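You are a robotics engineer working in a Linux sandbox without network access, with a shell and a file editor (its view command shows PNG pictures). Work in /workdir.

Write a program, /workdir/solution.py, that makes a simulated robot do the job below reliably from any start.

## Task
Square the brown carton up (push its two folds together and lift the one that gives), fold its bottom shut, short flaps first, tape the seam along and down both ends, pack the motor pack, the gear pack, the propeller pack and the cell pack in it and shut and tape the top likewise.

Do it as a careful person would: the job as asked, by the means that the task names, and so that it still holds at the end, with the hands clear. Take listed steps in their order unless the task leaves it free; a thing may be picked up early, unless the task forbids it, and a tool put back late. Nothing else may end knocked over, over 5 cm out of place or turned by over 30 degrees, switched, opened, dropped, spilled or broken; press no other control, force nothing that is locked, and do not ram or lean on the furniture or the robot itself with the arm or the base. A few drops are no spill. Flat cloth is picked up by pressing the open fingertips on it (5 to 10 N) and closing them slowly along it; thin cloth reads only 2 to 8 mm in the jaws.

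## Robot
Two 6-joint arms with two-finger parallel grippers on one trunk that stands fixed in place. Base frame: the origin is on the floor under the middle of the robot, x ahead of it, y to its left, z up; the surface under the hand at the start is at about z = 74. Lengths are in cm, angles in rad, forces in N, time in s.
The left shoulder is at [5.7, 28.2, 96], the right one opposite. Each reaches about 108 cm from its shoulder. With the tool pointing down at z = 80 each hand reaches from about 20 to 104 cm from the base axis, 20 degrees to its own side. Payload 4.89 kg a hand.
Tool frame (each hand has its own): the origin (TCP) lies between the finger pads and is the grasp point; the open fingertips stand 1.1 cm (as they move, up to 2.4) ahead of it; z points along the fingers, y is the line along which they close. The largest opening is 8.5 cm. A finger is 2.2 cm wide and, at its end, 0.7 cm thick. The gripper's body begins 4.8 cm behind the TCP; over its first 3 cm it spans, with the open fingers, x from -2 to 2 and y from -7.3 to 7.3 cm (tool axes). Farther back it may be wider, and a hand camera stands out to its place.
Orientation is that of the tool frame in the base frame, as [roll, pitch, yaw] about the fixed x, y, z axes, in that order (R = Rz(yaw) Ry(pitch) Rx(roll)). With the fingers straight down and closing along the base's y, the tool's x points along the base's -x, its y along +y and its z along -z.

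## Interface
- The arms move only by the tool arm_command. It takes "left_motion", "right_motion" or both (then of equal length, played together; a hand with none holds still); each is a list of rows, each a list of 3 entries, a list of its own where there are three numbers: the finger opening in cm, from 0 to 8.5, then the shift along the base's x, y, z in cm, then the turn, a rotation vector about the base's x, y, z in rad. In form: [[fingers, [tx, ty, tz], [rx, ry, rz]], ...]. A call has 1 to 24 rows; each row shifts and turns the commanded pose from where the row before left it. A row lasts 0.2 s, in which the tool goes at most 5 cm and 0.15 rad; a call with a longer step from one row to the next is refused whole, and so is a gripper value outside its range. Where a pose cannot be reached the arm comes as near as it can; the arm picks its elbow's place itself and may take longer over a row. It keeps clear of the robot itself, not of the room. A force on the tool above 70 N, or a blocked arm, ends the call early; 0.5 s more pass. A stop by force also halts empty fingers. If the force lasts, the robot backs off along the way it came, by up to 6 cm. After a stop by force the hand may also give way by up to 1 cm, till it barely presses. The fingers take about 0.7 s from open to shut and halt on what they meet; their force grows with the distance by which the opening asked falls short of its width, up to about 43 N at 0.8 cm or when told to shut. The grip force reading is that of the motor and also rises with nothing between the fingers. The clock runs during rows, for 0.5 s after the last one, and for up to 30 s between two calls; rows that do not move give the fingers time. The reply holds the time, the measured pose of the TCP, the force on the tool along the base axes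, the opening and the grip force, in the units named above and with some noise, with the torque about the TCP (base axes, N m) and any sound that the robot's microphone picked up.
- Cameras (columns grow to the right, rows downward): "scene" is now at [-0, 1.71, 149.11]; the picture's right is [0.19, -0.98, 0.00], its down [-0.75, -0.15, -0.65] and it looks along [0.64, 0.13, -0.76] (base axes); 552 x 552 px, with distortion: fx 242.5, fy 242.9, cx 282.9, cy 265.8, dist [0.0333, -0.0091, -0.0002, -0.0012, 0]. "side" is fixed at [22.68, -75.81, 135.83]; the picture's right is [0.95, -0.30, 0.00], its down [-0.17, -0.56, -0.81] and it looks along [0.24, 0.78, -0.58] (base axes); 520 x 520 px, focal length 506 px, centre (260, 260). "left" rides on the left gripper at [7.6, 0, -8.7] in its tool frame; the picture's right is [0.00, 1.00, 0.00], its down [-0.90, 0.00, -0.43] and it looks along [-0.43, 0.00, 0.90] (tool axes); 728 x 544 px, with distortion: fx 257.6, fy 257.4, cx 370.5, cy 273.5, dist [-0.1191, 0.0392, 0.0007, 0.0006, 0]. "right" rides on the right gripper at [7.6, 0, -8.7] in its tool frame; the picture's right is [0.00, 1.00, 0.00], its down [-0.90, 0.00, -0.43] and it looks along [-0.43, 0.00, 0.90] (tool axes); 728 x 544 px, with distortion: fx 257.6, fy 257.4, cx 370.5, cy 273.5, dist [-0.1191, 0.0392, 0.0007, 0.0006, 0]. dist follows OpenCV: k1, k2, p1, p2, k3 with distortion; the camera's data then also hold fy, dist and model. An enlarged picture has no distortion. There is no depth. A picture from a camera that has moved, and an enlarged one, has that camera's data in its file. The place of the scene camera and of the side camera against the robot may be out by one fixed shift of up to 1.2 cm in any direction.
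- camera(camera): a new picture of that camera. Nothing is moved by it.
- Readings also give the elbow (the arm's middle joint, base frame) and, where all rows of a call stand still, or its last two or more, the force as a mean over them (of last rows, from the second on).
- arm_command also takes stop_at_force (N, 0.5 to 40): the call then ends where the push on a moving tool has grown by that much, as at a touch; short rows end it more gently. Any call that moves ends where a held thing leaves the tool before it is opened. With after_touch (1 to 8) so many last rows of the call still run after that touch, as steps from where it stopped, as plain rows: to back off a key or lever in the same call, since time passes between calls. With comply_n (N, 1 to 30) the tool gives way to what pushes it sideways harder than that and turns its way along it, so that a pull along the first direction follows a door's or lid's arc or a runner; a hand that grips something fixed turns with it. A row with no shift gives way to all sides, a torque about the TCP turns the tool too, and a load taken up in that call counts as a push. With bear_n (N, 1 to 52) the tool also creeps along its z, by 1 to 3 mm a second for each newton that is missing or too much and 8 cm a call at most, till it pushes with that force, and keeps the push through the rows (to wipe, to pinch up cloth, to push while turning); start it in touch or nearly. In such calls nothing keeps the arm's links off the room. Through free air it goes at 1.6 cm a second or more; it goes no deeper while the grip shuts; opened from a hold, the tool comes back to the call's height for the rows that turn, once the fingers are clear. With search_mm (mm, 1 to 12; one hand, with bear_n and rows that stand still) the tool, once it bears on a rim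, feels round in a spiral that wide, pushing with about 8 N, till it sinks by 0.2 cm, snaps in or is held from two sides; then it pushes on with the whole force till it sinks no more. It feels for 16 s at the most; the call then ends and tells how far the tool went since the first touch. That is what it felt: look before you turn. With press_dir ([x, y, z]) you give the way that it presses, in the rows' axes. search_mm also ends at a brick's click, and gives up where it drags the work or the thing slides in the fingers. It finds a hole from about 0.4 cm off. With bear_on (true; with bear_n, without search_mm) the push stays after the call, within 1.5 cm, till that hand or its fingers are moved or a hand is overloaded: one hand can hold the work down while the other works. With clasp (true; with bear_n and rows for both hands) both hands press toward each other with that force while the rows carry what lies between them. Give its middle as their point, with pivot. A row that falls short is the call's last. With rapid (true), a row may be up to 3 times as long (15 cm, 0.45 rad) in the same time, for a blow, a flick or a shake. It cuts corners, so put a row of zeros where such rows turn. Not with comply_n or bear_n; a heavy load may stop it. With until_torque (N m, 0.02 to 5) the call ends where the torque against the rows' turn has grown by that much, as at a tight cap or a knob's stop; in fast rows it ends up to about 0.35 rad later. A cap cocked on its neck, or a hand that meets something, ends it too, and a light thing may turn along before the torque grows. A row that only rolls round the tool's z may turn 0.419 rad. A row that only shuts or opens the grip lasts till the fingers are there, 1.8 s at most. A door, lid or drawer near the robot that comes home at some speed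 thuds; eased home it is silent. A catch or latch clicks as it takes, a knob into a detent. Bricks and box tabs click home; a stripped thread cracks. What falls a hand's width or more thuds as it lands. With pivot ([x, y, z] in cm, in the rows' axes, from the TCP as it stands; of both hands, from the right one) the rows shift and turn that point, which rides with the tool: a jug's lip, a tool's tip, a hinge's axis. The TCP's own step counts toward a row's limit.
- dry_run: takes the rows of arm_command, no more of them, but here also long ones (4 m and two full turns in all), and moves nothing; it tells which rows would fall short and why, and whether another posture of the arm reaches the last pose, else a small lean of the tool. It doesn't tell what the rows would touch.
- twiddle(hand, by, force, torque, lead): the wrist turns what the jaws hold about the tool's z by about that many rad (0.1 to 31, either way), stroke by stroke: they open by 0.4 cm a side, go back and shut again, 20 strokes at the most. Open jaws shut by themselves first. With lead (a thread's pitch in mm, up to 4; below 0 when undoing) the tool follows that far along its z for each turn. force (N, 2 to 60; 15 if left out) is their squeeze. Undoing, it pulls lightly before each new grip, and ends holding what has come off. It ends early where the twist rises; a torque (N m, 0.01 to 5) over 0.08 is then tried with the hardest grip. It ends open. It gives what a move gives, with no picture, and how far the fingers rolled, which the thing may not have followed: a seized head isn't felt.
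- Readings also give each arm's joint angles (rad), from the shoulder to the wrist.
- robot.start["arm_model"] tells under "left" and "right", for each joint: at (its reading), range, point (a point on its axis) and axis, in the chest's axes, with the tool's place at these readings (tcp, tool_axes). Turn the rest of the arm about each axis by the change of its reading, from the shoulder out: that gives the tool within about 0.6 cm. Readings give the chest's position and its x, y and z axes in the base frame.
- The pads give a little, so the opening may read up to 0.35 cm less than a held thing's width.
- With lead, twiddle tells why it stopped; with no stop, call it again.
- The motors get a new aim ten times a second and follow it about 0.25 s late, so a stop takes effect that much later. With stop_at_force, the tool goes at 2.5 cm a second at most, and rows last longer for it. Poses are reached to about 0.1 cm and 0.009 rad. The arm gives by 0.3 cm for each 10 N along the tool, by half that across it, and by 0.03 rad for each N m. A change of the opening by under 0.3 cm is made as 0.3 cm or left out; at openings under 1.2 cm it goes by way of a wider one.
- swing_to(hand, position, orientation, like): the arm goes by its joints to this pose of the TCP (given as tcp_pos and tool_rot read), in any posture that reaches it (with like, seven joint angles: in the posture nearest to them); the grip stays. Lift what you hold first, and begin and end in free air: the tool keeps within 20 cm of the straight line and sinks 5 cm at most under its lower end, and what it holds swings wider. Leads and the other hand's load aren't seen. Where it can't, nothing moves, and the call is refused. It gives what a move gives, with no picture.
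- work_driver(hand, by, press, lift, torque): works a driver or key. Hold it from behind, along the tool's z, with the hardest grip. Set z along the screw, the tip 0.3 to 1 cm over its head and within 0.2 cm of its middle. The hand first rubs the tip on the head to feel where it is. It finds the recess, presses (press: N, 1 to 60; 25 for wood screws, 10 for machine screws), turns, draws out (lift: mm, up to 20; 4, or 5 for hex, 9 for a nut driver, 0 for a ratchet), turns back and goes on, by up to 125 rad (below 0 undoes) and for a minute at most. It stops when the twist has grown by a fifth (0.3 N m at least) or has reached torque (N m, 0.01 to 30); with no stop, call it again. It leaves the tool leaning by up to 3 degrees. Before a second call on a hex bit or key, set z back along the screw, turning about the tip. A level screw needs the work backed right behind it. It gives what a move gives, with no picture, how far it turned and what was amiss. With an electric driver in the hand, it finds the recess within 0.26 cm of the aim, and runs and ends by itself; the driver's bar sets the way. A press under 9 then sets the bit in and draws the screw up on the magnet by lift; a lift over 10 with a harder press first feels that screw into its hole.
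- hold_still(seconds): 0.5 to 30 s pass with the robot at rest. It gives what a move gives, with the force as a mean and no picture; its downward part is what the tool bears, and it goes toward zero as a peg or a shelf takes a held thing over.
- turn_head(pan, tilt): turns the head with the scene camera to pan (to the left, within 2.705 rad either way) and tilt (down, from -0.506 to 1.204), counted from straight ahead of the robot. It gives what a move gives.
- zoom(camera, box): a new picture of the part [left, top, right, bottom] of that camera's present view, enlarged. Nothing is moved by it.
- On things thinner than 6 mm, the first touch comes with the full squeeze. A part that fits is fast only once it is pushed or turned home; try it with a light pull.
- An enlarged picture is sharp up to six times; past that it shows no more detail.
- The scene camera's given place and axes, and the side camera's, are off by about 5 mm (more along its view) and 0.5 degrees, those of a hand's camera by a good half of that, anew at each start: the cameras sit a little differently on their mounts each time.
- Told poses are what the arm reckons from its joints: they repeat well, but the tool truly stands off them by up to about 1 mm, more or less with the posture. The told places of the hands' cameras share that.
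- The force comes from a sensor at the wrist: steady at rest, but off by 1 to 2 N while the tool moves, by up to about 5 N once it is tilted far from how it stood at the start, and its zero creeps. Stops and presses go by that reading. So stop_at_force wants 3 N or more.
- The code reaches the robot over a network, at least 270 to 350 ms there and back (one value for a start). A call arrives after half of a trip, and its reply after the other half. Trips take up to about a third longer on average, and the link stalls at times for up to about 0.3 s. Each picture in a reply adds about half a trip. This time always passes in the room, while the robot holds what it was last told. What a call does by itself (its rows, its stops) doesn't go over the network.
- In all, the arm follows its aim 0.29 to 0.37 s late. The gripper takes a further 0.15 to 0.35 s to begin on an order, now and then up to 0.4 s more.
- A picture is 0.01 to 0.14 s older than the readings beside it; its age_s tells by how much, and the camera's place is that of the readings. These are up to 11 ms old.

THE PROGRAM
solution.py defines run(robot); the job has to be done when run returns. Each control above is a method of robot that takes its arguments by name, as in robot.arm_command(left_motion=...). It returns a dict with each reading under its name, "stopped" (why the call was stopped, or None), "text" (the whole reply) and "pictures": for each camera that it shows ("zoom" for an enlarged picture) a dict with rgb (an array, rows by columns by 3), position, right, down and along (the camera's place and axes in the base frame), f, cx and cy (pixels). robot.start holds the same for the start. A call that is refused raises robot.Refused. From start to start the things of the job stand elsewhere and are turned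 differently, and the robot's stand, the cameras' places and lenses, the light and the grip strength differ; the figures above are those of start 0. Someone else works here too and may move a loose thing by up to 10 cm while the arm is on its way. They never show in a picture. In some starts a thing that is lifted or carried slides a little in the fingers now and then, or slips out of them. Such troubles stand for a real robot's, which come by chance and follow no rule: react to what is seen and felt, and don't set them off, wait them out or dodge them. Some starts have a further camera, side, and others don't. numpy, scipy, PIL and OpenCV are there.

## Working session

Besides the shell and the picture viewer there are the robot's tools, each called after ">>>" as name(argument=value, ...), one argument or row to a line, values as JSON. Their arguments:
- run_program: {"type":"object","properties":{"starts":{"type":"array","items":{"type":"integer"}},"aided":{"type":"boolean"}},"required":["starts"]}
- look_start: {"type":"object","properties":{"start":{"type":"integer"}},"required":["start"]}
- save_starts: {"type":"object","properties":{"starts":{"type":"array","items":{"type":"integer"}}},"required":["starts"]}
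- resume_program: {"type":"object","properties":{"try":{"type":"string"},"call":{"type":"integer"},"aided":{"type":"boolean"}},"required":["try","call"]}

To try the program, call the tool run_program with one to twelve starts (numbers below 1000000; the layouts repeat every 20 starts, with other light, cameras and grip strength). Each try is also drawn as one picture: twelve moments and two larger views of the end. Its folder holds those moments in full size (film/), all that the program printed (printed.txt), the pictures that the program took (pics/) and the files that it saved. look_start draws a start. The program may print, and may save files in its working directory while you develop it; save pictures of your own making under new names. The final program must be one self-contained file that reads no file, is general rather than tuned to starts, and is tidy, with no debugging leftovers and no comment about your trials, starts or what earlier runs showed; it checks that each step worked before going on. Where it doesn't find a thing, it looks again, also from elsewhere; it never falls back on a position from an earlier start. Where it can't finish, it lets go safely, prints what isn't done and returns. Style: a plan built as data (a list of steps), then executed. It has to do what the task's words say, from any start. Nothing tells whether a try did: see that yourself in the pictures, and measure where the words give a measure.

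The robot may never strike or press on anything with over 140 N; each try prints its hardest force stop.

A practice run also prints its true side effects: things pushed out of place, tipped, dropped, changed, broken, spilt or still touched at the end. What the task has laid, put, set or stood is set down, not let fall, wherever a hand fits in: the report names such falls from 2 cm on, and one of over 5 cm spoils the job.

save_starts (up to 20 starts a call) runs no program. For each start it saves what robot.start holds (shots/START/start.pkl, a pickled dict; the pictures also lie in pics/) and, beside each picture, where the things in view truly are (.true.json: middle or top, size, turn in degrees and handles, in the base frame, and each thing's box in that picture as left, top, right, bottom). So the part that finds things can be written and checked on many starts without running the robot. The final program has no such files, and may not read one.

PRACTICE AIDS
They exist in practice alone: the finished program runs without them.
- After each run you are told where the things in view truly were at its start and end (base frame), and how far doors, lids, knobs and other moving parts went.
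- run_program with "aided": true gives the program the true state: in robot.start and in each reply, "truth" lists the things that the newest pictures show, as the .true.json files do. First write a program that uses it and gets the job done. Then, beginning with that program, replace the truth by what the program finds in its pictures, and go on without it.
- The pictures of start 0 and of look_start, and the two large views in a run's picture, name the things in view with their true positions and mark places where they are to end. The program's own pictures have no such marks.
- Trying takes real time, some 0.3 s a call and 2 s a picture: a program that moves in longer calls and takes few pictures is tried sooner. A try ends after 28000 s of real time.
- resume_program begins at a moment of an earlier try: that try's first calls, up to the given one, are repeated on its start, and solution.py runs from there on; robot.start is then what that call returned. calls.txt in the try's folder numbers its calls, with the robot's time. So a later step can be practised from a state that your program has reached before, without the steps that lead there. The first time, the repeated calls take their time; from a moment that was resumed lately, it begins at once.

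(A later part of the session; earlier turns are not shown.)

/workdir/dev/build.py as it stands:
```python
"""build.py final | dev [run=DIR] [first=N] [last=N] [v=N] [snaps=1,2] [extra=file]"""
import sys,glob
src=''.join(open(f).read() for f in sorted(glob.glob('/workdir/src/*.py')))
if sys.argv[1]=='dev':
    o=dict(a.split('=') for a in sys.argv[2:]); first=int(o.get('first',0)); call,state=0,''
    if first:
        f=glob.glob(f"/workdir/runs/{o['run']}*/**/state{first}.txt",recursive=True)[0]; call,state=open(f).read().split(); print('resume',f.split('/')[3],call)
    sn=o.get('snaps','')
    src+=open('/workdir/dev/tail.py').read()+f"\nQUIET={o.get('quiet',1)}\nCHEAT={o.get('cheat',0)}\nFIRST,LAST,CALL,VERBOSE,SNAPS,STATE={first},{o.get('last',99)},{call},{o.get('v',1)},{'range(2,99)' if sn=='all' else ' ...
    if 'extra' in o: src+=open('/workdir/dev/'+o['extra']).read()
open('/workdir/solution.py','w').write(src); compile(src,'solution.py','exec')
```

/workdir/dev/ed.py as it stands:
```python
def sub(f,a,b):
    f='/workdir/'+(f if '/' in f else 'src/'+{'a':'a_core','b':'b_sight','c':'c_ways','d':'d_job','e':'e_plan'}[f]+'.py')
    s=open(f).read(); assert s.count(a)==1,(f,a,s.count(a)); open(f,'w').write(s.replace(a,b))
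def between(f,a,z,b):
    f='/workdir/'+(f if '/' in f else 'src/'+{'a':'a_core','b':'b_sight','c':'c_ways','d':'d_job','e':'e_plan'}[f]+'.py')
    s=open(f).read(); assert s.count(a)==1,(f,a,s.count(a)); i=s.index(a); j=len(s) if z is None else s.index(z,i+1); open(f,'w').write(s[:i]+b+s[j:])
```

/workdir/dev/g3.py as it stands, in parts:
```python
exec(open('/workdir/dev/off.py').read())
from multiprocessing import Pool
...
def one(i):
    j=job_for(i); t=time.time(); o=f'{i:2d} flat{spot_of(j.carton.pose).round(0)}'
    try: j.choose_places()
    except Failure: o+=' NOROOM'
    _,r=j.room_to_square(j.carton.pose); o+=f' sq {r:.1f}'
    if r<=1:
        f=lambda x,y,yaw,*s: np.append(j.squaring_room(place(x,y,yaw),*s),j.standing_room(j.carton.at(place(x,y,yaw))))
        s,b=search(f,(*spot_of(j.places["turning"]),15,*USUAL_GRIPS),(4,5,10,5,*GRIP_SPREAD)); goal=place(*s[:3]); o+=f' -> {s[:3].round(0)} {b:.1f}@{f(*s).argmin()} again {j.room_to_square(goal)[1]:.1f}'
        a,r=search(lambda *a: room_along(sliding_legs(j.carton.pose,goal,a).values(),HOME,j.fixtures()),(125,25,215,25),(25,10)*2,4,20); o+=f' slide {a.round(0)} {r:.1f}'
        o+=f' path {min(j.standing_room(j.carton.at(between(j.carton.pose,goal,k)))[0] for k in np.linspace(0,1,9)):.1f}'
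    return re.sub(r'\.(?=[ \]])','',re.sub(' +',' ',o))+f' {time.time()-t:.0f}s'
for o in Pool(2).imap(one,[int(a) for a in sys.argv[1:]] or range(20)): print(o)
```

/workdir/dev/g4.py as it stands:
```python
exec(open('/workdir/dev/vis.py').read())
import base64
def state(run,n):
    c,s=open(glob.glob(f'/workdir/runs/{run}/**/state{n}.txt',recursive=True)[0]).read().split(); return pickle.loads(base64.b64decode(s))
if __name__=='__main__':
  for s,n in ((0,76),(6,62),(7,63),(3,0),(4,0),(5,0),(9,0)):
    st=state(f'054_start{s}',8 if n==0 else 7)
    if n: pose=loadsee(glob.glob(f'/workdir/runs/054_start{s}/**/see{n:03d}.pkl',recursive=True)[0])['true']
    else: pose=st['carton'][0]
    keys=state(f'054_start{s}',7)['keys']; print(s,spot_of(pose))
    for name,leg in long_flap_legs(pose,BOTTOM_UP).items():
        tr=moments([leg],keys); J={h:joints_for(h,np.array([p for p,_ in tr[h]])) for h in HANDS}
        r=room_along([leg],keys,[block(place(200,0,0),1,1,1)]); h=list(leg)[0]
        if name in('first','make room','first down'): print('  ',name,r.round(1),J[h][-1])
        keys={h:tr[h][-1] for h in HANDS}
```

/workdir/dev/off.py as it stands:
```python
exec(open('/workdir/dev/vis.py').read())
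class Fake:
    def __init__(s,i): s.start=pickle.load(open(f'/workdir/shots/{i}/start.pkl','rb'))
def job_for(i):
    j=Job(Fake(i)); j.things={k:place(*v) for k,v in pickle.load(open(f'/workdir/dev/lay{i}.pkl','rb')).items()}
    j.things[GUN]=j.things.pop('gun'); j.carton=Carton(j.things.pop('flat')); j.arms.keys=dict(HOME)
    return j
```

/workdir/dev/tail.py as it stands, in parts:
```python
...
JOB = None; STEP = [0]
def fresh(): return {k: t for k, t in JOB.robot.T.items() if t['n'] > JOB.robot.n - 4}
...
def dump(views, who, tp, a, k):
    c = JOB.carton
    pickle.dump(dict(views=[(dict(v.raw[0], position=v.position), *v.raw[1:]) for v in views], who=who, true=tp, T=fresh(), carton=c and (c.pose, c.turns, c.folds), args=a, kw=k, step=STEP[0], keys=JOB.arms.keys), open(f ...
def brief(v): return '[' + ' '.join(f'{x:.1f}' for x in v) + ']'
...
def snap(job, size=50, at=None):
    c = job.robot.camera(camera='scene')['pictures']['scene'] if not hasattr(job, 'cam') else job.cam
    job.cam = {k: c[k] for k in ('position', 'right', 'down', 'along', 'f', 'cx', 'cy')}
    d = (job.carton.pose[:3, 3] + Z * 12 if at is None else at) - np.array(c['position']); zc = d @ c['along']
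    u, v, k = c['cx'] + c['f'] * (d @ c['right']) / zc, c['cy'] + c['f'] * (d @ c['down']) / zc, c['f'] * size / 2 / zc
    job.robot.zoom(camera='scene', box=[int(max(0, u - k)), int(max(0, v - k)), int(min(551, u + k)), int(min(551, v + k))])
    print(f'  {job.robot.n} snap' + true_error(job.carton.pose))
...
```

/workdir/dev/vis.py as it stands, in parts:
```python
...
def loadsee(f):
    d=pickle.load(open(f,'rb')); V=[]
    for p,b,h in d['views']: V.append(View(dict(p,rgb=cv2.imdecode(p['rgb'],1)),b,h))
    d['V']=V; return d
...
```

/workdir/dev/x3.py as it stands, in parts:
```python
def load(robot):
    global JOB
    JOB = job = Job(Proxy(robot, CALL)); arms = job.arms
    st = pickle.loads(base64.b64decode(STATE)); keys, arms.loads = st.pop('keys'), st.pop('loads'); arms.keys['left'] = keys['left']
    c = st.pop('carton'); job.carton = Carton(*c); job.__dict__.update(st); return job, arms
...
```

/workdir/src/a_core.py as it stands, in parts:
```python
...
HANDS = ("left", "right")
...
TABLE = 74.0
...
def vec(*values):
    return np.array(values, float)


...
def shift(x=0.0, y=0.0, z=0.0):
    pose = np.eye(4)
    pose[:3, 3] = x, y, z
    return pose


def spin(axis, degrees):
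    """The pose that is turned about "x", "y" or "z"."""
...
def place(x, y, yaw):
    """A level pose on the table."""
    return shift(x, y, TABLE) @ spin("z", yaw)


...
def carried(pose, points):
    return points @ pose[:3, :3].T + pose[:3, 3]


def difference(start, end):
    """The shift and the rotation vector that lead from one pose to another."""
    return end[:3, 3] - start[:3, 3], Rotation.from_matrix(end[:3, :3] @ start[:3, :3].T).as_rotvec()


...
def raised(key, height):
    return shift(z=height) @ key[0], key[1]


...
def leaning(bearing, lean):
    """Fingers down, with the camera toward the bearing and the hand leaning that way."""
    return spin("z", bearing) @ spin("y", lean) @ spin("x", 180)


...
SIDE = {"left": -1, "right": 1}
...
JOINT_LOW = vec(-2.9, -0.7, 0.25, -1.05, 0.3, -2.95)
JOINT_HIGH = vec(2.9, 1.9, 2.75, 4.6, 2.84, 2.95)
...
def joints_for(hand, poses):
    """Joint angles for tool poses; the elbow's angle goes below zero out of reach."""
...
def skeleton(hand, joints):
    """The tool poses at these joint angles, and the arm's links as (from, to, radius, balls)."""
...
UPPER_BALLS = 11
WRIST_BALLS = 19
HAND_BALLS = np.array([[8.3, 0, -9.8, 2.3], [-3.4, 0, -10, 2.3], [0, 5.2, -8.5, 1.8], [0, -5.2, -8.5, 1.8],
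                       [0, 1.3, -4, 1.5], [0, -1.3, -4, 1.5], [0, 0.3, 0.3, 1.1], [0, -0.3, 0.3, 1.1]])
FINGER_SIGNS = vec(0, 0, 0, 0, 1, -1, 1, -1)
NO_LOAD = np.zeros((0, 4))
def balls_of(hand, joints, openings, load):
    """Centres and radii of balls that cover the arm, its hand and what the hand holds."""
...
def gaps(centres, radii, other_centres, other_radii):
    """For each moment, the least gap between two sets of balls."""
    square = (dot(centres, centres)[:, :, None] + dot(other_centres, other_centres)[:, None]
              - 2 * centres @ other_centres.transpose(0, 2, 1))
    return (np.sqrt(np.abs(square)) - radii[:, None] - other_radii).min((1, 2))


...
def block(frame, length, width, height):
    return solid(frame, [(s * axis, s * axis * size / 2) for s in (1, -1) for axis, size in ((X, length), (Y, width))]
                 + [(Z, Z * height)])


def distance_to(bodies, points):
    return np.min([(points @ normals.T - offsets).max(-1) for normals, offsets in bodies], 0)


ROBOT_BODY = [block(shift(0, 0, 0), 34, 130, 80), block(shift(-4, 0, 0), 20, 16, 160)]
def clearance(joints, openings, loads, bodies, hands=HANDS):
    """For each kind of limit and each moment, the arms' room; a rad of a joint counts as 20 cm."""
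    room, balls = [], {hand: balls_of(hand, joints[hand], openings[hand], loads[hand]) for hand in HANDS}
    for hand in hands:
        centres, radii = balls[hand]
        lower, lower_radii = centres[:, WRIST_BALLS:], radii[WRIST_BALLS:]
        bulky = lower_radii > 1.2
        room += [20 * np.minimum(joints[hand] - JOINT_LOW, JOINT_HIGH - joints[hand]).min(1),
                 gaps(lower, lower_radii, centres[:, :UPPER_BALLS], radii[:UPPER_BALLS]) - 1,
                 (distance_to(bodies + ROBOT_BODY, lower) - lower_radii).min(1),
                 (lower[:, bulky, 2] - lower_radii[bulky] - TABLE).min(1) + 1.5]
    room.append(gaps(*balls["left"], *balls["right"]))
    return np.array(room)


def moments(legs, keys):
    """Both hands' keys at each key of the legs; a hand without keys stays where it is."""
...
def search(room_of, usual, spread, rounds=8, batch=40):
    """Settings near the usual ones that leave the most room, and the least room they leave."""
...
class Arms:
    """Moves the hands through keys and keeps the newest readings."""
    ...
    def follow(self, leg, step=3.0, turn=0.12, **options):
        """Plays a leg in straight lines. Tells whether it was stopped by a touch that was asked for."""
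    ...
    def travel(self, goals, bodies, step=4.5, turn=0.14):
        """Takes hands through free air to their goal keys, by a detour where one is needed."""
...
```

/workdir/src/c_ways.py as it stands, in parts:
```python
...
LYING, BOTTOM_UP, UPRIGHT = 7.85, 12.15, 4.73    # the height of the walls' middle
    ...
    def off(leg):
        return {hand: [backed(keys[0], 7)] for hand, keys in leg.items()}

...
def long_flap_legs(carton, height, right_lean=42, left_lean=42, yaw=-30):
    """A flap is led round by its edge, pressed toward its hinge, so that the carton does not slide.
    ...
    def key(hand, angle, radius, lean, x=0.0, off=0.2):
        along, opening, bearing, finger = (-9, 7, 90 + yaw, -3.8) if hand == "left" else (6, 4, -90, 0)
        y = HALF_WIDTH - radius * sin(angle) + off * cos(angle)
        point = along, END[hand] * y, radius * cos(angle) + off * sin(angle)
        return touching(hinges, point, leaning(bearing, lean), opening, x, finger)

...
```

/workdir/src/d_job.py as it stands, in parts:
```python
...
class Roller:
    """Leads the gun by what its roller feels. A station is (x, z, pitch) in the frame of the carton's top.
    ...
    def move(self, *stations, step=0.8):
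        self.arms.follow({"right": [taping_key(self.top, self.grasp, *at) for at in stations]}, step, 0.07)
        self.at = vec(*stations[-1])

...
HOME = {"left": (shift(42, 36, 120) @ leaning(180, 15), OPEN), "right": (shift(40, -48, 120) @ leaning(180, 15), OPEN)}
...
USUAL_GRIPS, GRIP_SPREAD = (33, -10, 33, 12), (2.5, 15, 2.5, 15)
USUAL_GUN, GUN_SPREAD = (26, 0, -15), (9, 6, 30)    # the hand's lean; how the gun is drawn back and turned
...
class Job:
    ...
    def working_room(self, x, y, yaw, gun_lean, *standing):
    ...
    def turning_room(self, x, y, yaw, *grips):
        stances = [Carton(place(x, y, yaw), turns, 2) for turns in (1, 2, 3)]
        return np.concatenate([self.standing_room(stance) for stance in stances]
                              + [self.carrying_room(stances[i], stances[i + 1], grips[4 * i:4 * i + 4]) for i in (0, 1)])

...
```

```bash
cd /workdir && cat > dev/g5.py <<'EOF'
__name__='x'
exec(open('/workdir/dev/g4.py').read())
names=['base']*3+['upper']*8+['fore']*8+['w1']*3+['w2']*2+['w3']*4+['cam','cam2','k','k','f','f','t','t']
def pairs(keys,n=3):
    B={h:balls_of(h,joints_for(h,keys[h][0][None]),vec(keys[h][1]),NO_LOAD) for h in HANDS}
    D=np.linalg.norm(B['left'][0][0][:,None]-B['right'][0][0],axis=-1)-B['left'][1][:,None]-B['right'][1]
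    best={}
    for i in np.argsort(D.ravel())[:40]:
        a,b=divmod(i,len(names)); best.setdefault((names[a],names[b]),round(D[a,b],1))
    return ' '.join(f'{a}-{b}:{v}' for (a,b),v in list(best.items())[:n])
for s,n in ((0,76),(6,62),(7,63),(3,0),(9,0)):
    st=state(f'054_start{s}',8 if n==0 else 7)
    pose=loadsee(glob.glob(f'/workdir/runs/054_start{s}/**/see{n:03d}.pkl',recursive=True)[0])['true'] if n else st['carton'][0]
    keys=state(f'054_start{s}',7)['keys']; print(s)
    for name,leg in long_flap_legs(pose,BOTTOM_UP).items():
        tr=moments([leg],keys); keys={h:tr[h][-1] for h in HANDS}
        if name in('first','make room','first down','second'): print('  ',name,pairs(keys,4))
EOF
python3 dev/g5.py; sed -n 76,82p runs/054_start0/calls.txt; sed -n 62,68p runs/054_start7/calls.txt
```

```text
0
   first w3-t:2.9 cam2-t:3.5 cam2-f:3.7 f-t:4.0
   make room w2-upper:4.9 w3-upper:5.9 k-upper:7.5 f-upper:10.0
   first down w2-upper:3.3 w3-upper:4.3 k-upper:5.8 f-upper:8.6
   second f-t:3.3 f-f:4.1 t-t:4.1 t-f:5.1
6
   first w3-t:4.9 cam2-t:5.2 cam2-f:5.6 f-t:5.6
   make room w2-upper:5.0 w3-upper:6.4 w1-upper:8.4 k-upper:10.2
   first down w2-upper:3.3 w3-upper:4.6 w1-upper:7.6 k-upper:8.3
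   second f-t:3.3 f-f:4.1 t-t:4.1 t-f:5.1
7
   first w3-t:3.1 cam2-t:3.6 cam2-f:3.7 f-t:4.3
   make room w2-upper:3.7 w3-upper:4.3 k-upper:5.4 f-upper:8.1
   first down w2-upper:2.0 w3-upper:2.5 k-upper:4.1 f-upper:6.8
   second f-t:3.3 f-f:4.1 t-t:4.1 t-f:5.1
3
   first w3-t:3.9 cam2-t:4.3 cam2-f:4.7 f-t:4.7
   make room w2-upper:8.2 w3-upper:9.3 k-upper:11.4 t-t:11.7
   first down w2-upper:6.7 w3-upper:7.8 k-upper:9.6 w1-upper:11.9
   second f-t:3.3 f-f:4.1 t-t:4.1 t-f:5.1
9
   first w3-t:3.6 cam2-t:4.0 cam2-f:4.4 f-t:4.7
   make room w2-upper:7.6 w3-upper:8.5 k-upper:10.0 w1-upper:11.5
   first down w2-upper:6.2 w3-upper:6.8 k-upper:8.5 w1-upper:10.9
   second f-t:3.3 f-f:4.1 t-t:4.1 t-f:5.1
76 176.8 s camera
77 179.6 s arm_command
78 184.7 s arm_command
79 187.5 s arm_command
80 189.2 s arm_command
81 189.7 s zoom
82 191.2 s arm_command
62 150.8 s camera
63 151.5 s camera
64 154.3 s arm_command
65 159.5 s arm_command
66 162.3 s arm_command
67 162.7 s zoom
68 164.5 s arm_command
```

```bash
cd /workdir && cat > dev/x9.py <<'EOF'

def run(robot):
    arms = Arms(robot); rng = np.random.default_rng(0); out = []
    arms.follow({hand: [raised(key, max(0, 114 - key[0][2, 3]))] for hand, key in arms.keys.items()}, 4.9)
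    arms.travel(HOME, [block(place(130, 0, 0), 180, 300, 28)])
    J0 = {h: joints_for(h, arms.keys[h][0][None])[0] for h in HANDS}; far = [block(place(300, 0, 0), 1, 1, 1)]
    while len(out) < 420:
        kind = (0, 0, 0, 1, 2)[len(out) % 5]; hands = HANDS if kind == 0 else (HANDS[rng.integers(2)],)
        J1 = dict(J0); c = vec(rng.uniform(25, 65), rng.uniform(-45, 10), rng.uniform(80, 105))
        for h in hands:
            p = c + rng.normal(size=3) * (10, 10, 6) if kind == 0 else vec(rng.uniform(10, 45), rng.uniform(-60, 0) * SIDE[h], rng.uniform(76, 110))
            pose = shift(*p) @ leaning(rng.uniform(0, 360), rng.uniform(0, 50 if h == 'left' or rng.random() < 0.6 else 95)) @ spin('z', rng.uniform(-90, 90))
            J1[h] = joints_for(h, pose[None])[0]
        s = np.linspace(0, 1, 120)[:, None]; J = {h: J0[h] + (J1[h] - J0[h]) * s for h in HANDS}
        R = clearance(J, {h: np.full(120, 6.0) for h in HANDS}, arms.loads, far)
        want = R[[8]] if kind == 0 else R[[1, 5]] if kind == 1 else R[[2, 6]]
        want = want.min(0); rest = R[[0, 4, 3, 7] + ([1, 5, 2, 6] if kind == 0 else [8])].min(0)
        if want.min() > (1 if kind == 0 else 0) or want[0] < 12 * (kind == 0): continue
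        b = int(np.argmax(want < max(want.min() + 0.01, -2))); a = max(6, int(np.argmax(want < 11)))
        if b <= a or rest[:b + 1].min() < 2: continue
        at = np.concatenate([np.linspace(0, a, 7)[1:-1], np.linspace(a, b, 19)]) / 119
        Js = {h: J0[h] + (J1[h] - J0[h]) * at[:, None] for h in HANDS}; m = {}
        for h in hands:
            P = [arms.keys[h][0], *skeleton(h, Js[h])[0]]
            m[h + '_motion'] = [[6.0, *(v.tolist() for v in difference(p, q))] for p, q in zip(P, P[1:])]
        try: t = robot.dry_run(**m)['text']
        except robot.Refused as e: t = 'REFUSED ' + str(e)
        out.append((kind, hands, Js, t))
    pickle.dump(out, open('dry.pkl', 'wb')); print(' ' * 1500)
EOF
python3 dev/build.py dev extra=x9.py
```

```text
(no output)
```

>>> run_program(
  starts=[17],
  aided=true,
)

```text
start 17: the program ran to its end; ended at 193 s after 422 calls; force stops 0; side effects: none; picture: runs/055_start17/film.png
truly, at the start (base frame, cm): brown carton middle [50.5, -20.0, 74.2], turned -90.0 degrees; motor pack middle [67.3, 20.5, 75.9], turned -78.0 degrees; brown carton inside top [46.5, -20.0, 81.8], turned -90.0 degrees; gear pack middle [58.5, 18.6, 75.7], turned -78.0 degrees; propeller pack middle [69.9, 8.8, 75.6], turned -78.0 degrees; cell pack middle [61.1, 6.9, 76.0], turned -78.0 degrees; packing tray middle [64.2, 13.7, 74.7], turned -168.0 degrees; brown carton back top flap middle [58.9, -35.0, 75.1], turned to 0.0 degrees (shut 90.0, open 0.0); carton leaflet middle [80.5, -27.5, 87.3], turned -90.0 degrees; brown carton back wall middle [50.5, -35.0, 75.1], turned to 178.0 degrees (shut 90.0, open 0.0); brown carton front top flap middle [58.9, -20.0, 74.2], turned to 0.0 degrees (shut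 90.0, open 0.0); brown carton back bottom flap middle [42.1, -35.0, 75.1], turned to 0.0 degrees (shut 90.0, open 0.0); brown carton left top flap middle [58.5, -17.0, 74.8], turned to 0.0 degrees (shut 90.0, open 0.0); brown carton left wall middle [50.5, -17.0, 74.8], turned to 2.0 degrees (shut 90.0, open 0.0); blue tape gun middle [55.6, -59.4, 76.9], turned 0.0 degrees; brown carton front bottom flap middle [42.1, -20.0, 74.2], turned to 0.0 degrees (shut 90.0, open 0.0)
truly, at the end (base frame, cm): brown carton middle [50.5, -20.0, 74.2], turned -90.0 degrees; motor pack middle [67.3, 20.5, 75.9], turned -78.0 degrees; brown carton inside top [46.5, -20.0, 81.8], turned -90.0 degrees; gear pack middle [58.5, 18.6, 75.7], turned -78.0 degrees; propeller pack middle [69.9, 8.8, 75.6], turned -78.0 degrees; cell pack middle [61.1, 6.9, 76.0], turned -78.0 degrees
truly, parts that move: brown carton back top flap turns from 90 (shut) to 0 (open) degrees: 0 at the start, 0 to 0 on the way, 0 at the end; brown carton back wall turns from 90 (shut) to 0 (open) degrees: 178 at the start, 178 to 178 on the way, 178 at the end; brown carton front top flap turns from 90 (shut) to 0 (open) degrees: 0 at the start, 0 to 0 on the way, 0 at the end; brown carton back bottom flap turns from 90 (shut) to 0 (open) degrees: 0 at the start, 0 to 0 on the way, 0 at the end; brown carton left top flap turns from 90 (shut) to 0 (open) degrees: 0 at the start, 0 to 0 on the way, 0 at the end; brown carton left wall turns from 90 (shut) to 0 (open) degrees: 2 at the start, 2 to 2 on the way, 2 at the end; brown carton front bottom flap turns from 90 (shut) to 0 (open) degrees: 0 at the start, 0 to 0 on the way, 0 at the end
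```

```bash
cd /workdir; python3 - <<'EOF'
import pickle,glob,re,collections
D=pickle.load(open(glob.glob('/workdir/runs/055*/**/dry.pkl',recursive=True)[0],'rb'))
for i in (0,1,3,4): print(D[i][0],D[i][3][:700],'\n')
EOF
```

```text
0 left hand would fall short: row 23 (row 23: the arm would meet the other arm; short by 0.4 cm and 0.017 rad; another posture of the arm reaches the last pose) 

0 every row is in reach 

1 right hand would fall short: row 19, 20, 21, 22, 23, 24 (row 19: the arm would meet the robot's body; short by 0.8 cm and 0.087 rad; no clear posture reaches the last pose from here; it does with the tool turned by [0.017, -0.07, 0.244] rad about the base axes) 

2 every row is in reach 
```

```bash
cd /workdir && cat > dev/g6.py <<'EOF'
exec(open('/workdir/dev/vis.py').read())
import re,collections
D=pickle.load(open(glob.glob('/workdir/runs/055*/**/dry.pkl',recursive=True)[0],'rb'))
names=np.array(['base']*3+['upper']*8+['fore']*8+['w1']*3+['w2']*2+['w3']*4+['cam','cam2','k','k','f','f','t','t'])
why=collections.Counter(); res=collections.defaultdict(list); S=[]
for kind,hands,J,t in D:
    m=re.findall(r'\(row (\d+): ([^;]*);',t)
    row,w=min(((int(a)-1,b) for a,b in m),default=(None,'ok')); why[kind,w]+=1
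    B={h:balls_of(h,J[h],np.full(24,6.),NO_LOAD) for h in HANDS}
    if kind==0: G=np.linalg.norm(B['left'][0][:,:,None]-B['right'][0][:,None],axis=-1)-B['left'][1][:,None]-B['right'][1]
    else:
        c,r=B[hands[0]]; G=np.linalg.norm(c[:,:,None]-c[:,None],axis=-1)-r[:,None]-r; G[:,:WRIST_BALLS]=99; G[:,:,UPPER_BALLS:]=99
        body=distance_to(ROBOT_BODY,c)-r; body[:,:WRIST_BALLS]=99
    k=23 if row is None else row
    a,b=divmod(G[k].argmin(),len(names)); key=tuple(sorted((names[a],names[b])))
    if kind==2 and body[k].min()<G[k].min(): res['body',names[body[k].argmin()],w=='ok'].append(body[k].min())
    elif w=='ok' or kind or 'other' in w: res[min(kind,1),'-'.join(key),w=='ok'].append(G[k].min())
    if kind==0 and (w=='ok' or 'other' in w): S.append((G,row))
print(why)
for k in sorted(res,key=str):
    v=np.sort(res[k]); 
    if not k[2]: print(k[:2],len(v),np.percentile(v,[0,50,90,100]).round(1),'ok:',len(res.get((*k[:2],True),[])))
pickle.dump(S,open('/workdir/dev/dryS.pkl','wb'))
EOF
python3 dev/g6.py
```

```text
Counter({(0, 'ok'): 164, (0, 'the arm would meet the other arm'): 87, (1, "the arm would meet the robot's body"): 78, (2, 'ok'): 67, (2, "the arm would meet the robot's body"): 17, (1, 'ok'): 6, (0, "the arm would meet the robot's body"): 1})
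('body', np.str_('cam')) 3 [-2.2 -1.2 -1.1 -1. ] ok: 9
('body', np.str_('f')) 1 [-0.1 -0.1 -0.1 -0.1] ok: 0
('body', np.str_('t')) 8 [-2.4 -0.7 -0.1 -0.1] ok: 0
('body', np.str_('w1')) 1 [-2. -2. -2. -2.] ok: 27
('body', np.str_('w2')) 3 [-2.1 -1.4 -0.3 -0.1] ok: 29
(0, 'cam-f') 2 [-2.1 -1.8 -1.5 -1.4] ok: 3
(0, 'cam-fore') 1 [-1.7 -1.7 -1.7 -1.7] ok: 0
(0, 'cam-w1') 2 [-1.2 -0.3  0.5  0.7] ok: 0
(0, 'cam-w2') 4 [-1.5 -1.2 -0.2  0.2] ok: 1
(0, 'cam-w3') 8 [-2.1 -1.6 -0.7 -0.2] ok: 21
(0, 'cam2-t') 1 [-1.2 -1.2 -1.2 -1.2] ok: 2
(0, 'cam2-w1') 2 [-0.9  0.7  2.   2.4] ok: 1
(0, 'cam2-w2') 3 [-0.4  0.1  0.2  0.2] ok: 2
(0, 'cam2-w3') 3 [-1.2 -0.4 -0.4 -0.4] ok: 8
(0, 'f-k') 1 [-0.5 -0.5 -0.5 -0.5] ok: 7
(0, 'f-w1') 1 [0.3 0.3 0.3 0.3] ok: 0
(0, 'f-w2') 2 [1.2 1.6 2.  2.1] ok: 0
(0, 'f-w3') 1 [0.9 0.9 0.9 0.9] ok: 6
(0, 'fore-upper') 1 [1. 1. 1. 1.] ok: 0
(0, 'fore-w3') 2 [-2.5 -0.5  1.   1.4] ok: 0
(0, 'k-t') 1 [-2.1 -2.1 -2.1 -2.1] ok: 2
(0, 'k-upper') 2 [1.6 2.  2.3 2.4] ok: 0
(0, 'k-w1') 1 [-0.1 -0.1 -0.1 -0.1] ok: 1
(0, 'k-w2') 5 [-1.7  0.6  0.9  1. ] ok: 7
(0, 'k-w3') 5 [-2.3 -1.1 -0.9 -0.9] ok: 15
(0, 't-upper') 1 [1.7 1.7 1.7 1.7] ok: 0
(0, 't-w3') 2 [-1.5 -1.  -0.5 -0.4] ok: 7
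(0, 'upper-w2') 3 [2.1 3.1 3.2 3.2] ok: 2
(0, 'w1-w2') 7 [-1.2  0.5  1.   1.4] ok: 4
(0, 'w1-w3') 2 [-0.2 -0.   0.   0.1] ok: 4
(0, 'w2-w2') 9 [-1.4 -0.8 -0.2  0.9] ok: 9
(0, 'w2-w3') 14 [-1.7  0.1  0.7  1.1] ok: 18
(0, 'w3-w3') 1 [-2.1 -2.1 -2.1 -2.1] ok: 6
(1, 'base-t') 19 [-0.5  1.2  2.6  3.5] ok: 1
(1, 'cam-upper') 2 [0.8 0.8 0.9 0.9] ok: 0
(1, 'k-upper') 1 [4.3 4.3 4.3 4.3] ok: 0
(1, 't-upper') 57 [-0.2  2.   3.1  3.5] ok: 5
```

```bash
cd /workdir && cat > dev/g7.py <<'EOF'
import pickle,numpy as np
S=pickle.load(open('/workdir/dev/dryS.pkl','rb'))
for up,fo,w1,w2,w3,h in ((4,1.5,1.5,1.2,0,0),(3.5,1,1.5,1,0,0),(3.3,1,1,0.7,0,0),(3.6,1.2,1.6,1.0,-0.3,0),(3.6,1.2,1.8,1.2,-0.5,0.3)):
    m=np.array([up]*11+[fo]*8+[w1]*3+[w2]*2+[w3]*4+[h]*8); F=[];O=[]
    for G,row in S:
        g=(G-m[:,None]-m).min((1,2))
        if row is None: O.append(g.min())
        else: F.append((g[row]+g[row-1])/2)
    print((up,fo,w1,w2,w3,h),'boundary',np.percentile(F,[0,10,50,90,97,100]).round(1),'ok',np.percentile(O,[0,10,50]).round(1))
EOF
python3 dev/g7.py
```

```text
(4, 1.5, 1.5, 1.2, 0, 0) boundary [-4.  -2.9 -1.5 -0.3  0.3  1.3] ok [-7.7 -4.6 -2.5]
(3.5, 1, 1.5, 1, 0, 0) boundary [-3.8 -2.6 -1.4 -0.   0.5  1.5] ok [-7.  -4.3 -2.5]
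(3.3, 1, 1, 0.7, 0, 0) boundary [-3.  -2.1 -1.   0.3  0.8  1.8] ok [-6.5 -3.7 -2.4]
(3.6, 1.2, 1.6, 1.0, -0.3, 0) boundary [-3.9 -2.6 -1.3  0.   0.5  1.5] ok [-7.1 -4.3 -2.3]
(3.6, 1.2, 1.8, 1.2, -0.5, 0.3) boundary [-4.3 -3.  -1.7 -0.3 -0.   1. ] ok [-7.3 -4.7 -2.7]
```

```bash
cd /workdir && python3 - <<'EOF'
exec(open('dev/ed.py').read())
sub('a','''WRIST_BALLS = 19
''','''WRIST_BALLS = 19
SHYNESS = np.repeat([3.6, 1.2, 1.6, 1.0], [11, 8, 3, 2])    # how far the robot keeps its other parts off these balls
''')
between('a','''    room, balls = [], {hand: balls_of(''','''    return np.array(room)''','''    room, shy = [], {}
    for hand in HANDS:
        centres, radii = balls_of(hand, joints[hand], openings[hand], loads[hand])
        shy[hand] = centres, radii + np.pad(SHYNESS, (0, len(radii) - len(SHYNESS)))
        if hand in hands:
            lower, radii = centres[:, WRIST_BALLS:], radii[WRIST_BALLS:]
            room += [20 * np.minimum(joints[hand] - JOINT_LOW, JOINT_HIGH - joints[hand]).min(1),
                     gaps(lower, radii, centres[:, :UPPER_BALLS], shy[hand][1][:UPPER_BALLS]),
                     (distance_to(bodies + ROBOT_BODY, lower) - radii).min(1),
                     (lower[:, radii > 1.2, 2] - radii[radii > 1.2] - TABLE).min(1) + 1.5]
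    room.append(gaps(*shy["left"], *shy["right"]))
''')
EOF
cat > dev/g8.py <<'EOF'
exec(open('/workdir/dev/off.py').read())
from multiprocessing import Pool
import re
def one(i):
    j=job_for(i); t=time.time()
    s,r=search(j.working_room,(49,-21,57,*USUAL_GUN),(8,10,15,*GUN_SPREAD)); R=j.working_room(*s); o=f'{i:2d} work{s.round(0)} '+' '.join(f'{R[k]:.1f}@{k}' for k in np.argsort(R)[:4])
    s2,r2=search(j.turning_room,(*s[:2],92,*USUAL_GRIPS*2),(7,9,15,*GRIP_SPREAD*2),10); o+=f' turn{s2[:3].round(0)} {r2:.1f}@{j.turning_room(*s2).argmin()}'
    return re.sub(r'\.(?=[ \]])','',re.sub(' +',' ',o))
for o in Pool(2).imap(one,[int(a) for a in sys.argv[1:]] or range(20)): print(o)
EOF
OMP_NUM_THREADS=1 python3 dev/g8.py 0 1 3 5 6 7 11 12 13 14 18 19
```

```text
 0 work[ 42 -15 65 9 1 -13] 1.2@2 1.9@24 2.1@3 2.2@5 turn[ 51 -21 95] 1.0@22
 1 work[ 50 -19 57 22 0 -19] 2.2@5 2.4@15 2.4@33 2.5@42 turn[ 56 -14 106] 3.8@18
 3 work[ 52 -21 53 26 1 -20] 2.2@5 2.4@33 2.4@15 2.5@24 turn[ 59 -17 101] 2.6@18
 5 work[ 51 -23 53 25 2 -15] 2.2@5 2.4@15 2.4@33 2.5@24 turn[ 55 -25 95] 2.8@18
 6 work[ 55 -28 51 30 0 -14] 1.2@1 2.2@5 2.4@15 2.4@33 turn[ 60 -32 87] 2.5@18
 7 work[ 43 -21 60 22 0 -13] 0.6@40 1.5@2 2.2@5 2.3@0 turn[ 47 -29 88] -0.8@22
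11 work[ 48 -24 56 29 -0 -21] 1.8@1 2.0@0 2.2@5 2.4@15 turn[ 50 -27 87] 2.2@20
12 work[ 52 -29 50 26 0 -15] 2.2@5 2.4@33 2.4@15 2.5@24 turn[ 54 -26 90] 1.2@18
13 work[ 47 -23 56 16 0 -14] 1.7@2 2.2@5 2.4@15 2.4@33 turn[ 54 -22 96] 2.8@18
14 work[ 51 -27 50 24 0 -15] 2.2@5 2.4@15 2.4@33 2.5@42 turn[ 60 -27 98] 2.8@18
18 work[ 44 -21 60 29 -1 -21] 2.2@5 2.4@33 2.4@15 2.5@24 turn[ 48 -30 88] 1.6@22
19 work[ 50 -19 58 20 0 -18] 2.2@5 2.4@15 2.4@33 2.5@2 turn[ 56 -15 103] 3.0@18
```

```bash
cd /workdir && for s in 5 9 3; do echo == $s; awk '/^#24/{n++} /^#2[35]/{if(n)exit} n==1' runs/054_start$s/printed.txt | cut -c1-170; done; echo; awk '/^#9/{n++} /^#10/{if(n)exit} n==1' runs/054_start[3459]/printed.txt | cut -c1-170; grep -A14 '^#9' runs/054_start[459]/printed.txt | grep snap | cut -c1-150
```

```text
== 5
#24 tape the top @277 612s
  280 grasp slide -0.0 turn 2.1 fit 0.67 err [0.0 0.0 0.0]
  284 628s move:1032 r1 l[-2.9 -2.5 11.0] R[4.9 0.9 -0.1]w2.21 [11.18 -5.8  95.  ] heard: rip
  288 632s move:1032 r3 l[-3.5 -2.6 10.8] R[5.6 1.1 -0.7]w2.24 [10.74 -4.07 95.  ] heard: rip, snap, rip
  289 634s move:1032 r3 l[-3.5 -2.6 11.1] R[6.5 0.6 -1.2]w2.24 [10.69 -2.33 95.  ] heard: rip
  290 636s move:1032 r3 l[-3.3 -2.6 10.8] R[6.1 0.6 -1.1]w2.24 [10.68 -0.6  95.  ] heard: rip
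  291 637s move:1032 r3 l[-3.5 -2.6 11.1] R[-0.0 0.7 -0.7]w2.21 [10.68  1.2  93.  ] heard: rip
  297 645s move:1032 r3 l[-3.2 -2.5 7.5] R[2.8 1.2 8.4]w2.21 [ 7.6   1.01 87.  ] heard: rip
  298 646s move:1032 r2 l[-2.8 -2.6 7.4] R[2.7 1.6 10.7]w2.21 [ 6.  1. 86.] heard: rip
  302 653s move:1032 r5 l[-3.4 0.2 7.6] R[2.2 2.2 8.0]w2.21 [ 4.    1.05 79.  ] heard: rip
  303 655s move:1032 r5 l[-3.6 0.1 7.6] R[2.0 1.7 7.6]w2.21 [ 2.    1.03 73.  ] heard: rip
  304 657s move:1032 r5 l[-3.4 0.2 7.6] R[3.4 0.8 8.1]w2.21 [-1.    1.01 70.  ] heard: rip
  305 659s move:1032 r5 l[-3.2 -0.1 7.5] R[2.3 1.8 9.0]w2.21 [-4.  1. 67.] heard: rip
  306 661s move:1032 r7 l[-3.2 0.7 8.0] R[2.6 1.4 5.1]w2.21 [-7.    1.01 57.  ] heard: rip
  308 665s move:1032 r7 l[-3.1 0.8 7.9] R[2.7 1.2 4.8]w2.21 [-9.8   0.94 47.  ] heard: rip
  309 668s move:1032 r13 l[-3.4 0.9 8.1] R[-3.5 0.7 8.6]w2.21 [-12.57  -1.2   35.  ] heard: rip
  324 686s move:1032 r1 l[-0.3 0.6 7.5] R[-8.2 0.6 3.6]w2.24 [-8.74 -1.2  35.  ] heard: rip
  328 snap F[ 5.07 -6.45  4.7 ] B[2.27 8.65 4.7 ] R[-6.93 -0.42  4.7 ] dyaw 7.9 bbf=90 btf=90 bw=92 fbf=90 ftf=90 ltf=90 rbf=90 rtf=90 rw=88
Could not tape the top: the roller found nothing firm to bear on.
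  329 693s withdraw:1543 r7 l[-0.8 -0.2 7.1] R[1.6 1.3 0.4]w2.24 heard: rip, snap
== 9
#24 tape the top @271 609s
  274 grasp slide -0.1 turn 0.3 fit 0.78 err [-0.1 0.1 0.0]
  280 627s move:1032 r1 l[0.3 -1.1 10.8] R[0.4 6.0 0.2]w2.19 [10.96 -5.8  95.  ] heard: rip
  282 630s move:1032 r3 l[0.1 -1.4 11.0] R[0.9 5.9 -0.3]w2.19 [10.77 -4.07 95.  ] heard: rip, snap, rip
  283 632s move:1032 r3 l[-0.3 -1.4 10.5] R[1.1 5.6 -0.3]w2.19 [10.72 -2.33 95.  ] heard: rip
  284 633s move:1032 r3 l[-0.5 -1.0 11.4] R[1.3 5.7 -0.4]w2.24 [10.68 -0.6  95.  ] heard: rip
  290 641s move:1032 r1 l[0.1 0.3 8.0] R[-2.5 5.9 7.4]w2.19 [10.    0.99 90.  ] heard: rip
  292 644s move:1032 r3 l[0.6 -0.5 7.5] R[-2.3 6.1 9.4]w2.19 [ 7.6   0.96 87.  ] heard: rip
  293 646s move:1032 r2 l[0.3 -0.1 7.9] R[-2.4 6.0 9.2]w2.19 [ 6.    0.96 86.  ] heard: rip
  294 648s hold_beside_lane:1454 r7 L[-1.4 -1.0 0.3]w3.04 r[-3.1 6.1 1.2] STOP row 3 (left hand): the held thing left the tool; 
  299 655s move:1032 r5 l[0.3 0.1 8.5] R[-2.3 5.7 10.6]w2.19 [ 4.    0.96 79.  ] heard: rip
  300 657s move:1032 r5 l[0.8 0.4 8.9] R[-2.3 6.6 7.0]w2.19 [ 2.    0.98 73.  ] heard: rip
  301 659s move:1032 r5 l[0.0 0.1 8.4] R[-2.6 7.4 11.4]w2.19 [-1.    0.93 70.  ] heard: rip
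  302 661s move:1032 r5 l[0.5 0.9 9.2] R[-2.5 7.0 8.1]w2.19 [-4.    0.97 67.  ] heard: rip
  303 664s move:1032 r7 l[0.5 0.5 8.8] R[-3.1 7.1 6.4]w2.19 [-7.    0.94 57.  ] heard: rip, rip
  304 666s move:1032 r7 l[0.9 0.4 8.7] R[-2.8 7.6 6.3]w2.19 [-9.8   0.87 47.  ] heard: rip
  305 670s move:1032 r12 l[0.4 0.3 8.8] R[-9.9 7.5 9.6]w2.19 [-12.57  -1.2   35.  ] heard: rip
  322 693s move:1032 r1 l[3.2 0.2 8.7] R[-14.5 7.1 4.8]w2.31 [-8.05 -1.2  35.  ] heard: rip
  324 snap F[ 4.14 -6.82  4.7 ] B[1.83 8.39 4.7 ] R[-7.63 -0.28  4.7 ] dyaw 6.0 bbf=90 btf=90 bw=92 fbf=90 ftf=90 lbf=90 ltf=90 rtf=90 rw=88
Could not tape the top: the roller found nothing firm to bear on.
  325 697s withdraw:1543 r7 l[3.2 -0.1 8.3] R[-4.3 8.5 1.2]w2.24 heard: snap
== 3
#24 tape the top @270 608s
  272 grasp slide 0.0 turn 0.9 fit 0.66 err [-0.2 -0.0 0.0]
  280 626s move:1032 r1 l[-0.3 -1.7 11.5] R[6.3 -1.6 -4.5]w2.18 [10.93 -5.8  95.  ] heard: rip
  282 629s move:1032 r3 l[-0.6 -1.7 11.7] R[6.9 -0.7 -4.7]w2.18 [10.79 -4.07 95.  ] heard: rip, snap, rip
  283 630s move:1032 r3 l[-0.6 -1.4 11.8] R[7.0 -1.1 -5.1]w2.18 [10.77 -2.33 95.  ] heard: rip
  284 632s move:1032 r3 l[-0.5 -1.4 11.7] R[6.1 -1.2 -5.3]w2.18 [10.75 -0.6  95.  ] heard: rip
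  288 638s move:1032 r1 l[-0.1 0.4 8.0] R[2.9 -1.2 2.6]w2.18 [10.    0.85 90.  ] heard: rip
  290 640s move:1032 r3 l[0.3 0.3 8.0] R[3.3 -1.0 4.7]w2.18 [ 7.6   0.83 87.  ] heard: rip
  291 642s move:1032 r2 l[0.3 0.2 8.5] R[2.6 -1.3 3.5]w2.18 [ 6.    0.82 86.  ] heard: rip
  292 644s hold_beside_lane:1454 r7 L[-0.8 0.1 -1.6]w3.00 r[1.4 -1.1 -4.0] STOP row 3 (left hand): the held thing left the tool; 
  298 653s move:1032 r5 l[0.7 -0.5 7.3] R[3.1 -1.2 7.8]w2.18 [ 4.    0.74 79.  ] heard: rip
  299 655s move:1032 r5 l[0.5 -0.9 6.8] R[2.8 -1.5 5.8]w2.18 [ 2.    0.79 73.  ] heard: rip
  300 657s move:1032 r5 l[1.1 -0.0 7.4] R[1.9 -2.2 2.9]w2.18 [-1.    0.81 70.  ] heard: rip
  301 659s move:1032 r5 l[0.9 -0.1 7.1] R[3.1 -1.8 3.8]w2.18 [-4.    0.76 67.  ] heard: rip
  302 661s move:1032 r7 l[0.1 -0.4 7.0] R[2.4 -1.4 2.9]w2.18 [-7.    0.72 57.  ] heard: rip
  303 664s move:1032 r7 l[0.4 0.1 7.7] R[2.2 -1.8 2.2]w2.18 [-9.8   0.67 47.  ] heard: rip
  304 667s move:1032 r12 l[0.9 0.1 7.9] R[-1.4 -1.7 1.0]w2.18 [-12.57  -1.2   35.  ] heard: rip
  318 685s move:1032 r2 l[4.3 0.8 7.0] R[-8.6 -2.6 0.1]w2.26 [-9.41 -2.73 35.  ] heard: rip
  319 687s move:1032 r2 l[4.4 0.8 6.7] R[-7.1 -2.8 0.1]w2.26 [-9.39 -4.27 35.  ] heard: rip, snap, rip
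  320 688s move:1032 r2 l[4.2 0.6 7.0] R[-9.1 -2.3 1.0]w2.26 [-9.32 -5.8  35.  ] heard: rip
  322 692s move:1032 r7 l[3.9 1.5 7.0] R[1.8 -1.4 -3.9]w2.26 [-13.32   4.    55.  ] heard: snap
  324 snap F[ 2.95 -7.24  4.7 ] B[1.15 7.99 4.7 ] L[12.69  1.24  4.7 ] R[-8.64 -0.4   4.7 ] dyaw 4.5 bbf=90 btf=90 bw=92 fbf=90 ftf=90 ltf=90 lw=88 rbf=90 rtf=90 rw=88

#9 tape the bottom @78 195s
  81 grasp slide -0.1 turn 0.3 fit 0.63 err [-0.1 -0.0 0.1]
  88 214s move:1032 r3 l[-0.9 0.1 11.3] R[5.8 -1.7 -4.7]w2.18 [10.78 -4.07 95.  ] heard: rip
  89 216s move:1032 r3 l[-1.3 -0.1 11.3] R[6.0 -1.2 -5.6]w2.18 [10.72 -2.33 95.  ] heard: rip
  90 217s move:1032 r3 l[-1.7 -0.2 11.2] R[6.3 -1.5 -4.5]w2.18 [10.66 -0.6  95.  ] heard: rip
  91 219s move:1032 r3 l[0.2 0.5 10.9] R[1.2 -1.5 -4.6]w2.18 [10.66  1.2  93.  ] heard: rip
  98 228s move:1032 r3 l[-0.8 0.1 6.6] R[3.2 -1.2 4.2]w2.18 [ 7.6   0.94 87.  ] heard: rip
  99 230s move:1032 r2 l[-0.5 0.2 6.4] R[2.6 -1.3 6.7]w2.18 [ 6.    0.93 86.  ] heard: rip
  100 232s hold_beside_lane:1454 r7 L[-0.3 -0.3 -1.9]w3.03 r[1.3 -1.2 -3.6] STOP row 3 (left hand): the held thing left the tool; 
  107 242s move:1032 r5 l[1.1 -0.9 7.7] R[2.7 -0.8 5.5]w2.18 [ 4.    0.87 79.  ] heard: rip
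  108 244s move:1032 r5 l[0.9 -0.5 7.8] R[2.0 -1.9 4.7]w2.18 [ 2.    0.88 73.  ] heard: rip
  109 246s move:1032 r5 l[1.0 -0.4 7.4] R[2.2 -2.0 3.1]w2.18 [-1.    0.88 70.  ] heard: rip
  110 248s move:1032 r5 l[0.8 -0.8 7.4] R[2.6 -1.3 4.0]w2.18 [-4.    0.84 67.  ] heard: rip
  111 250s move:1032 r7 l[0.8 -0.8 7.4] R[2.1 -1.5 1.2]w2.18 [-7.    0.82 57.  ] heard: rip
  113 254s move:1032 r7 l[0.6 -0.8 7.5] R[1.6 -1.6 0.7]w2.18 [-9.8   0.75 47.  ] heard: rip
  115 258s move:1032 r1 l[3.6 0.1 7.5] R[-3.5 -1.6 -2.1]w2.18 [-11.88  -1.2   35.  ] heard: rip
  118 262s move:1032 r2 l[4.3 0.0 7.9] R[-5.7 -1.3 -1.3]w2.18 [-11.28  -2.73  35.  ] heard: rip
  119 264s move:1032 r2 l[4.3 0.1 7.6] R[-4.7 -1.4 -1.8]w2.18 [-11.24  -4.27  35.  ] heard: rip
  122 268s move:1032 r3 l[4.1 -0.4 7.3] R[-1.9 -1.7 -4.8]w2.18 [-11.41  -5.8   49.  ] heard: snap
  125 snap F[ 0.29  8.16 12.1 ] B[ 0.35 -7.23 12.1 ] L[11.02  0.95 12.1 ] R[-10.38  -0.03  12.1 ] dyaw 2.9 bbf=90 bw=92 fbf=90 lbf=90 lw=88 rbf=90 rw=88
```

```bash
cd /workdir && cat > dev/x8.py <<'EOF'

def peek():
    j = JOB; snap(j, 40); j.robot.camera(camera='left')
    t = fresh().get('blue tape gun')
    if t: print('   gun centre', brief(carried(np.linalg.inv(j.arms.pose("right") @ np.linalg.inv(j.grasp)), np.array(t['centre'], float)) - (9.45, 1.7, 2.9)))
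_tw = Roller.tape_wall
def tw(self, end, *a):
    peek()
    if end < 0:
        self.move((-13.2, -1.2, 35)); self.move((-14, -1.2, 35)); peek(); raise Stop
    _tw(self, end, *a); peek()
Roller.tape_wall = tw
_tt = Roller.tape_top
def tt(self, *a):
    _tt(self, *a); peek()
Roller.tape_top = tt
EOF
python3 dev/build.py dev run=054_start5 first=24 v=2 extra=x8.py; ls runs/054_start3/pics | tail -14 | grep png | tr '\n' ' '
```

```text
resume 054_start5 428
371_right.png 376_right.png 377_zoom.png 381_left.png 383_right.png 384_zoom.png 386_zoom.png 
```

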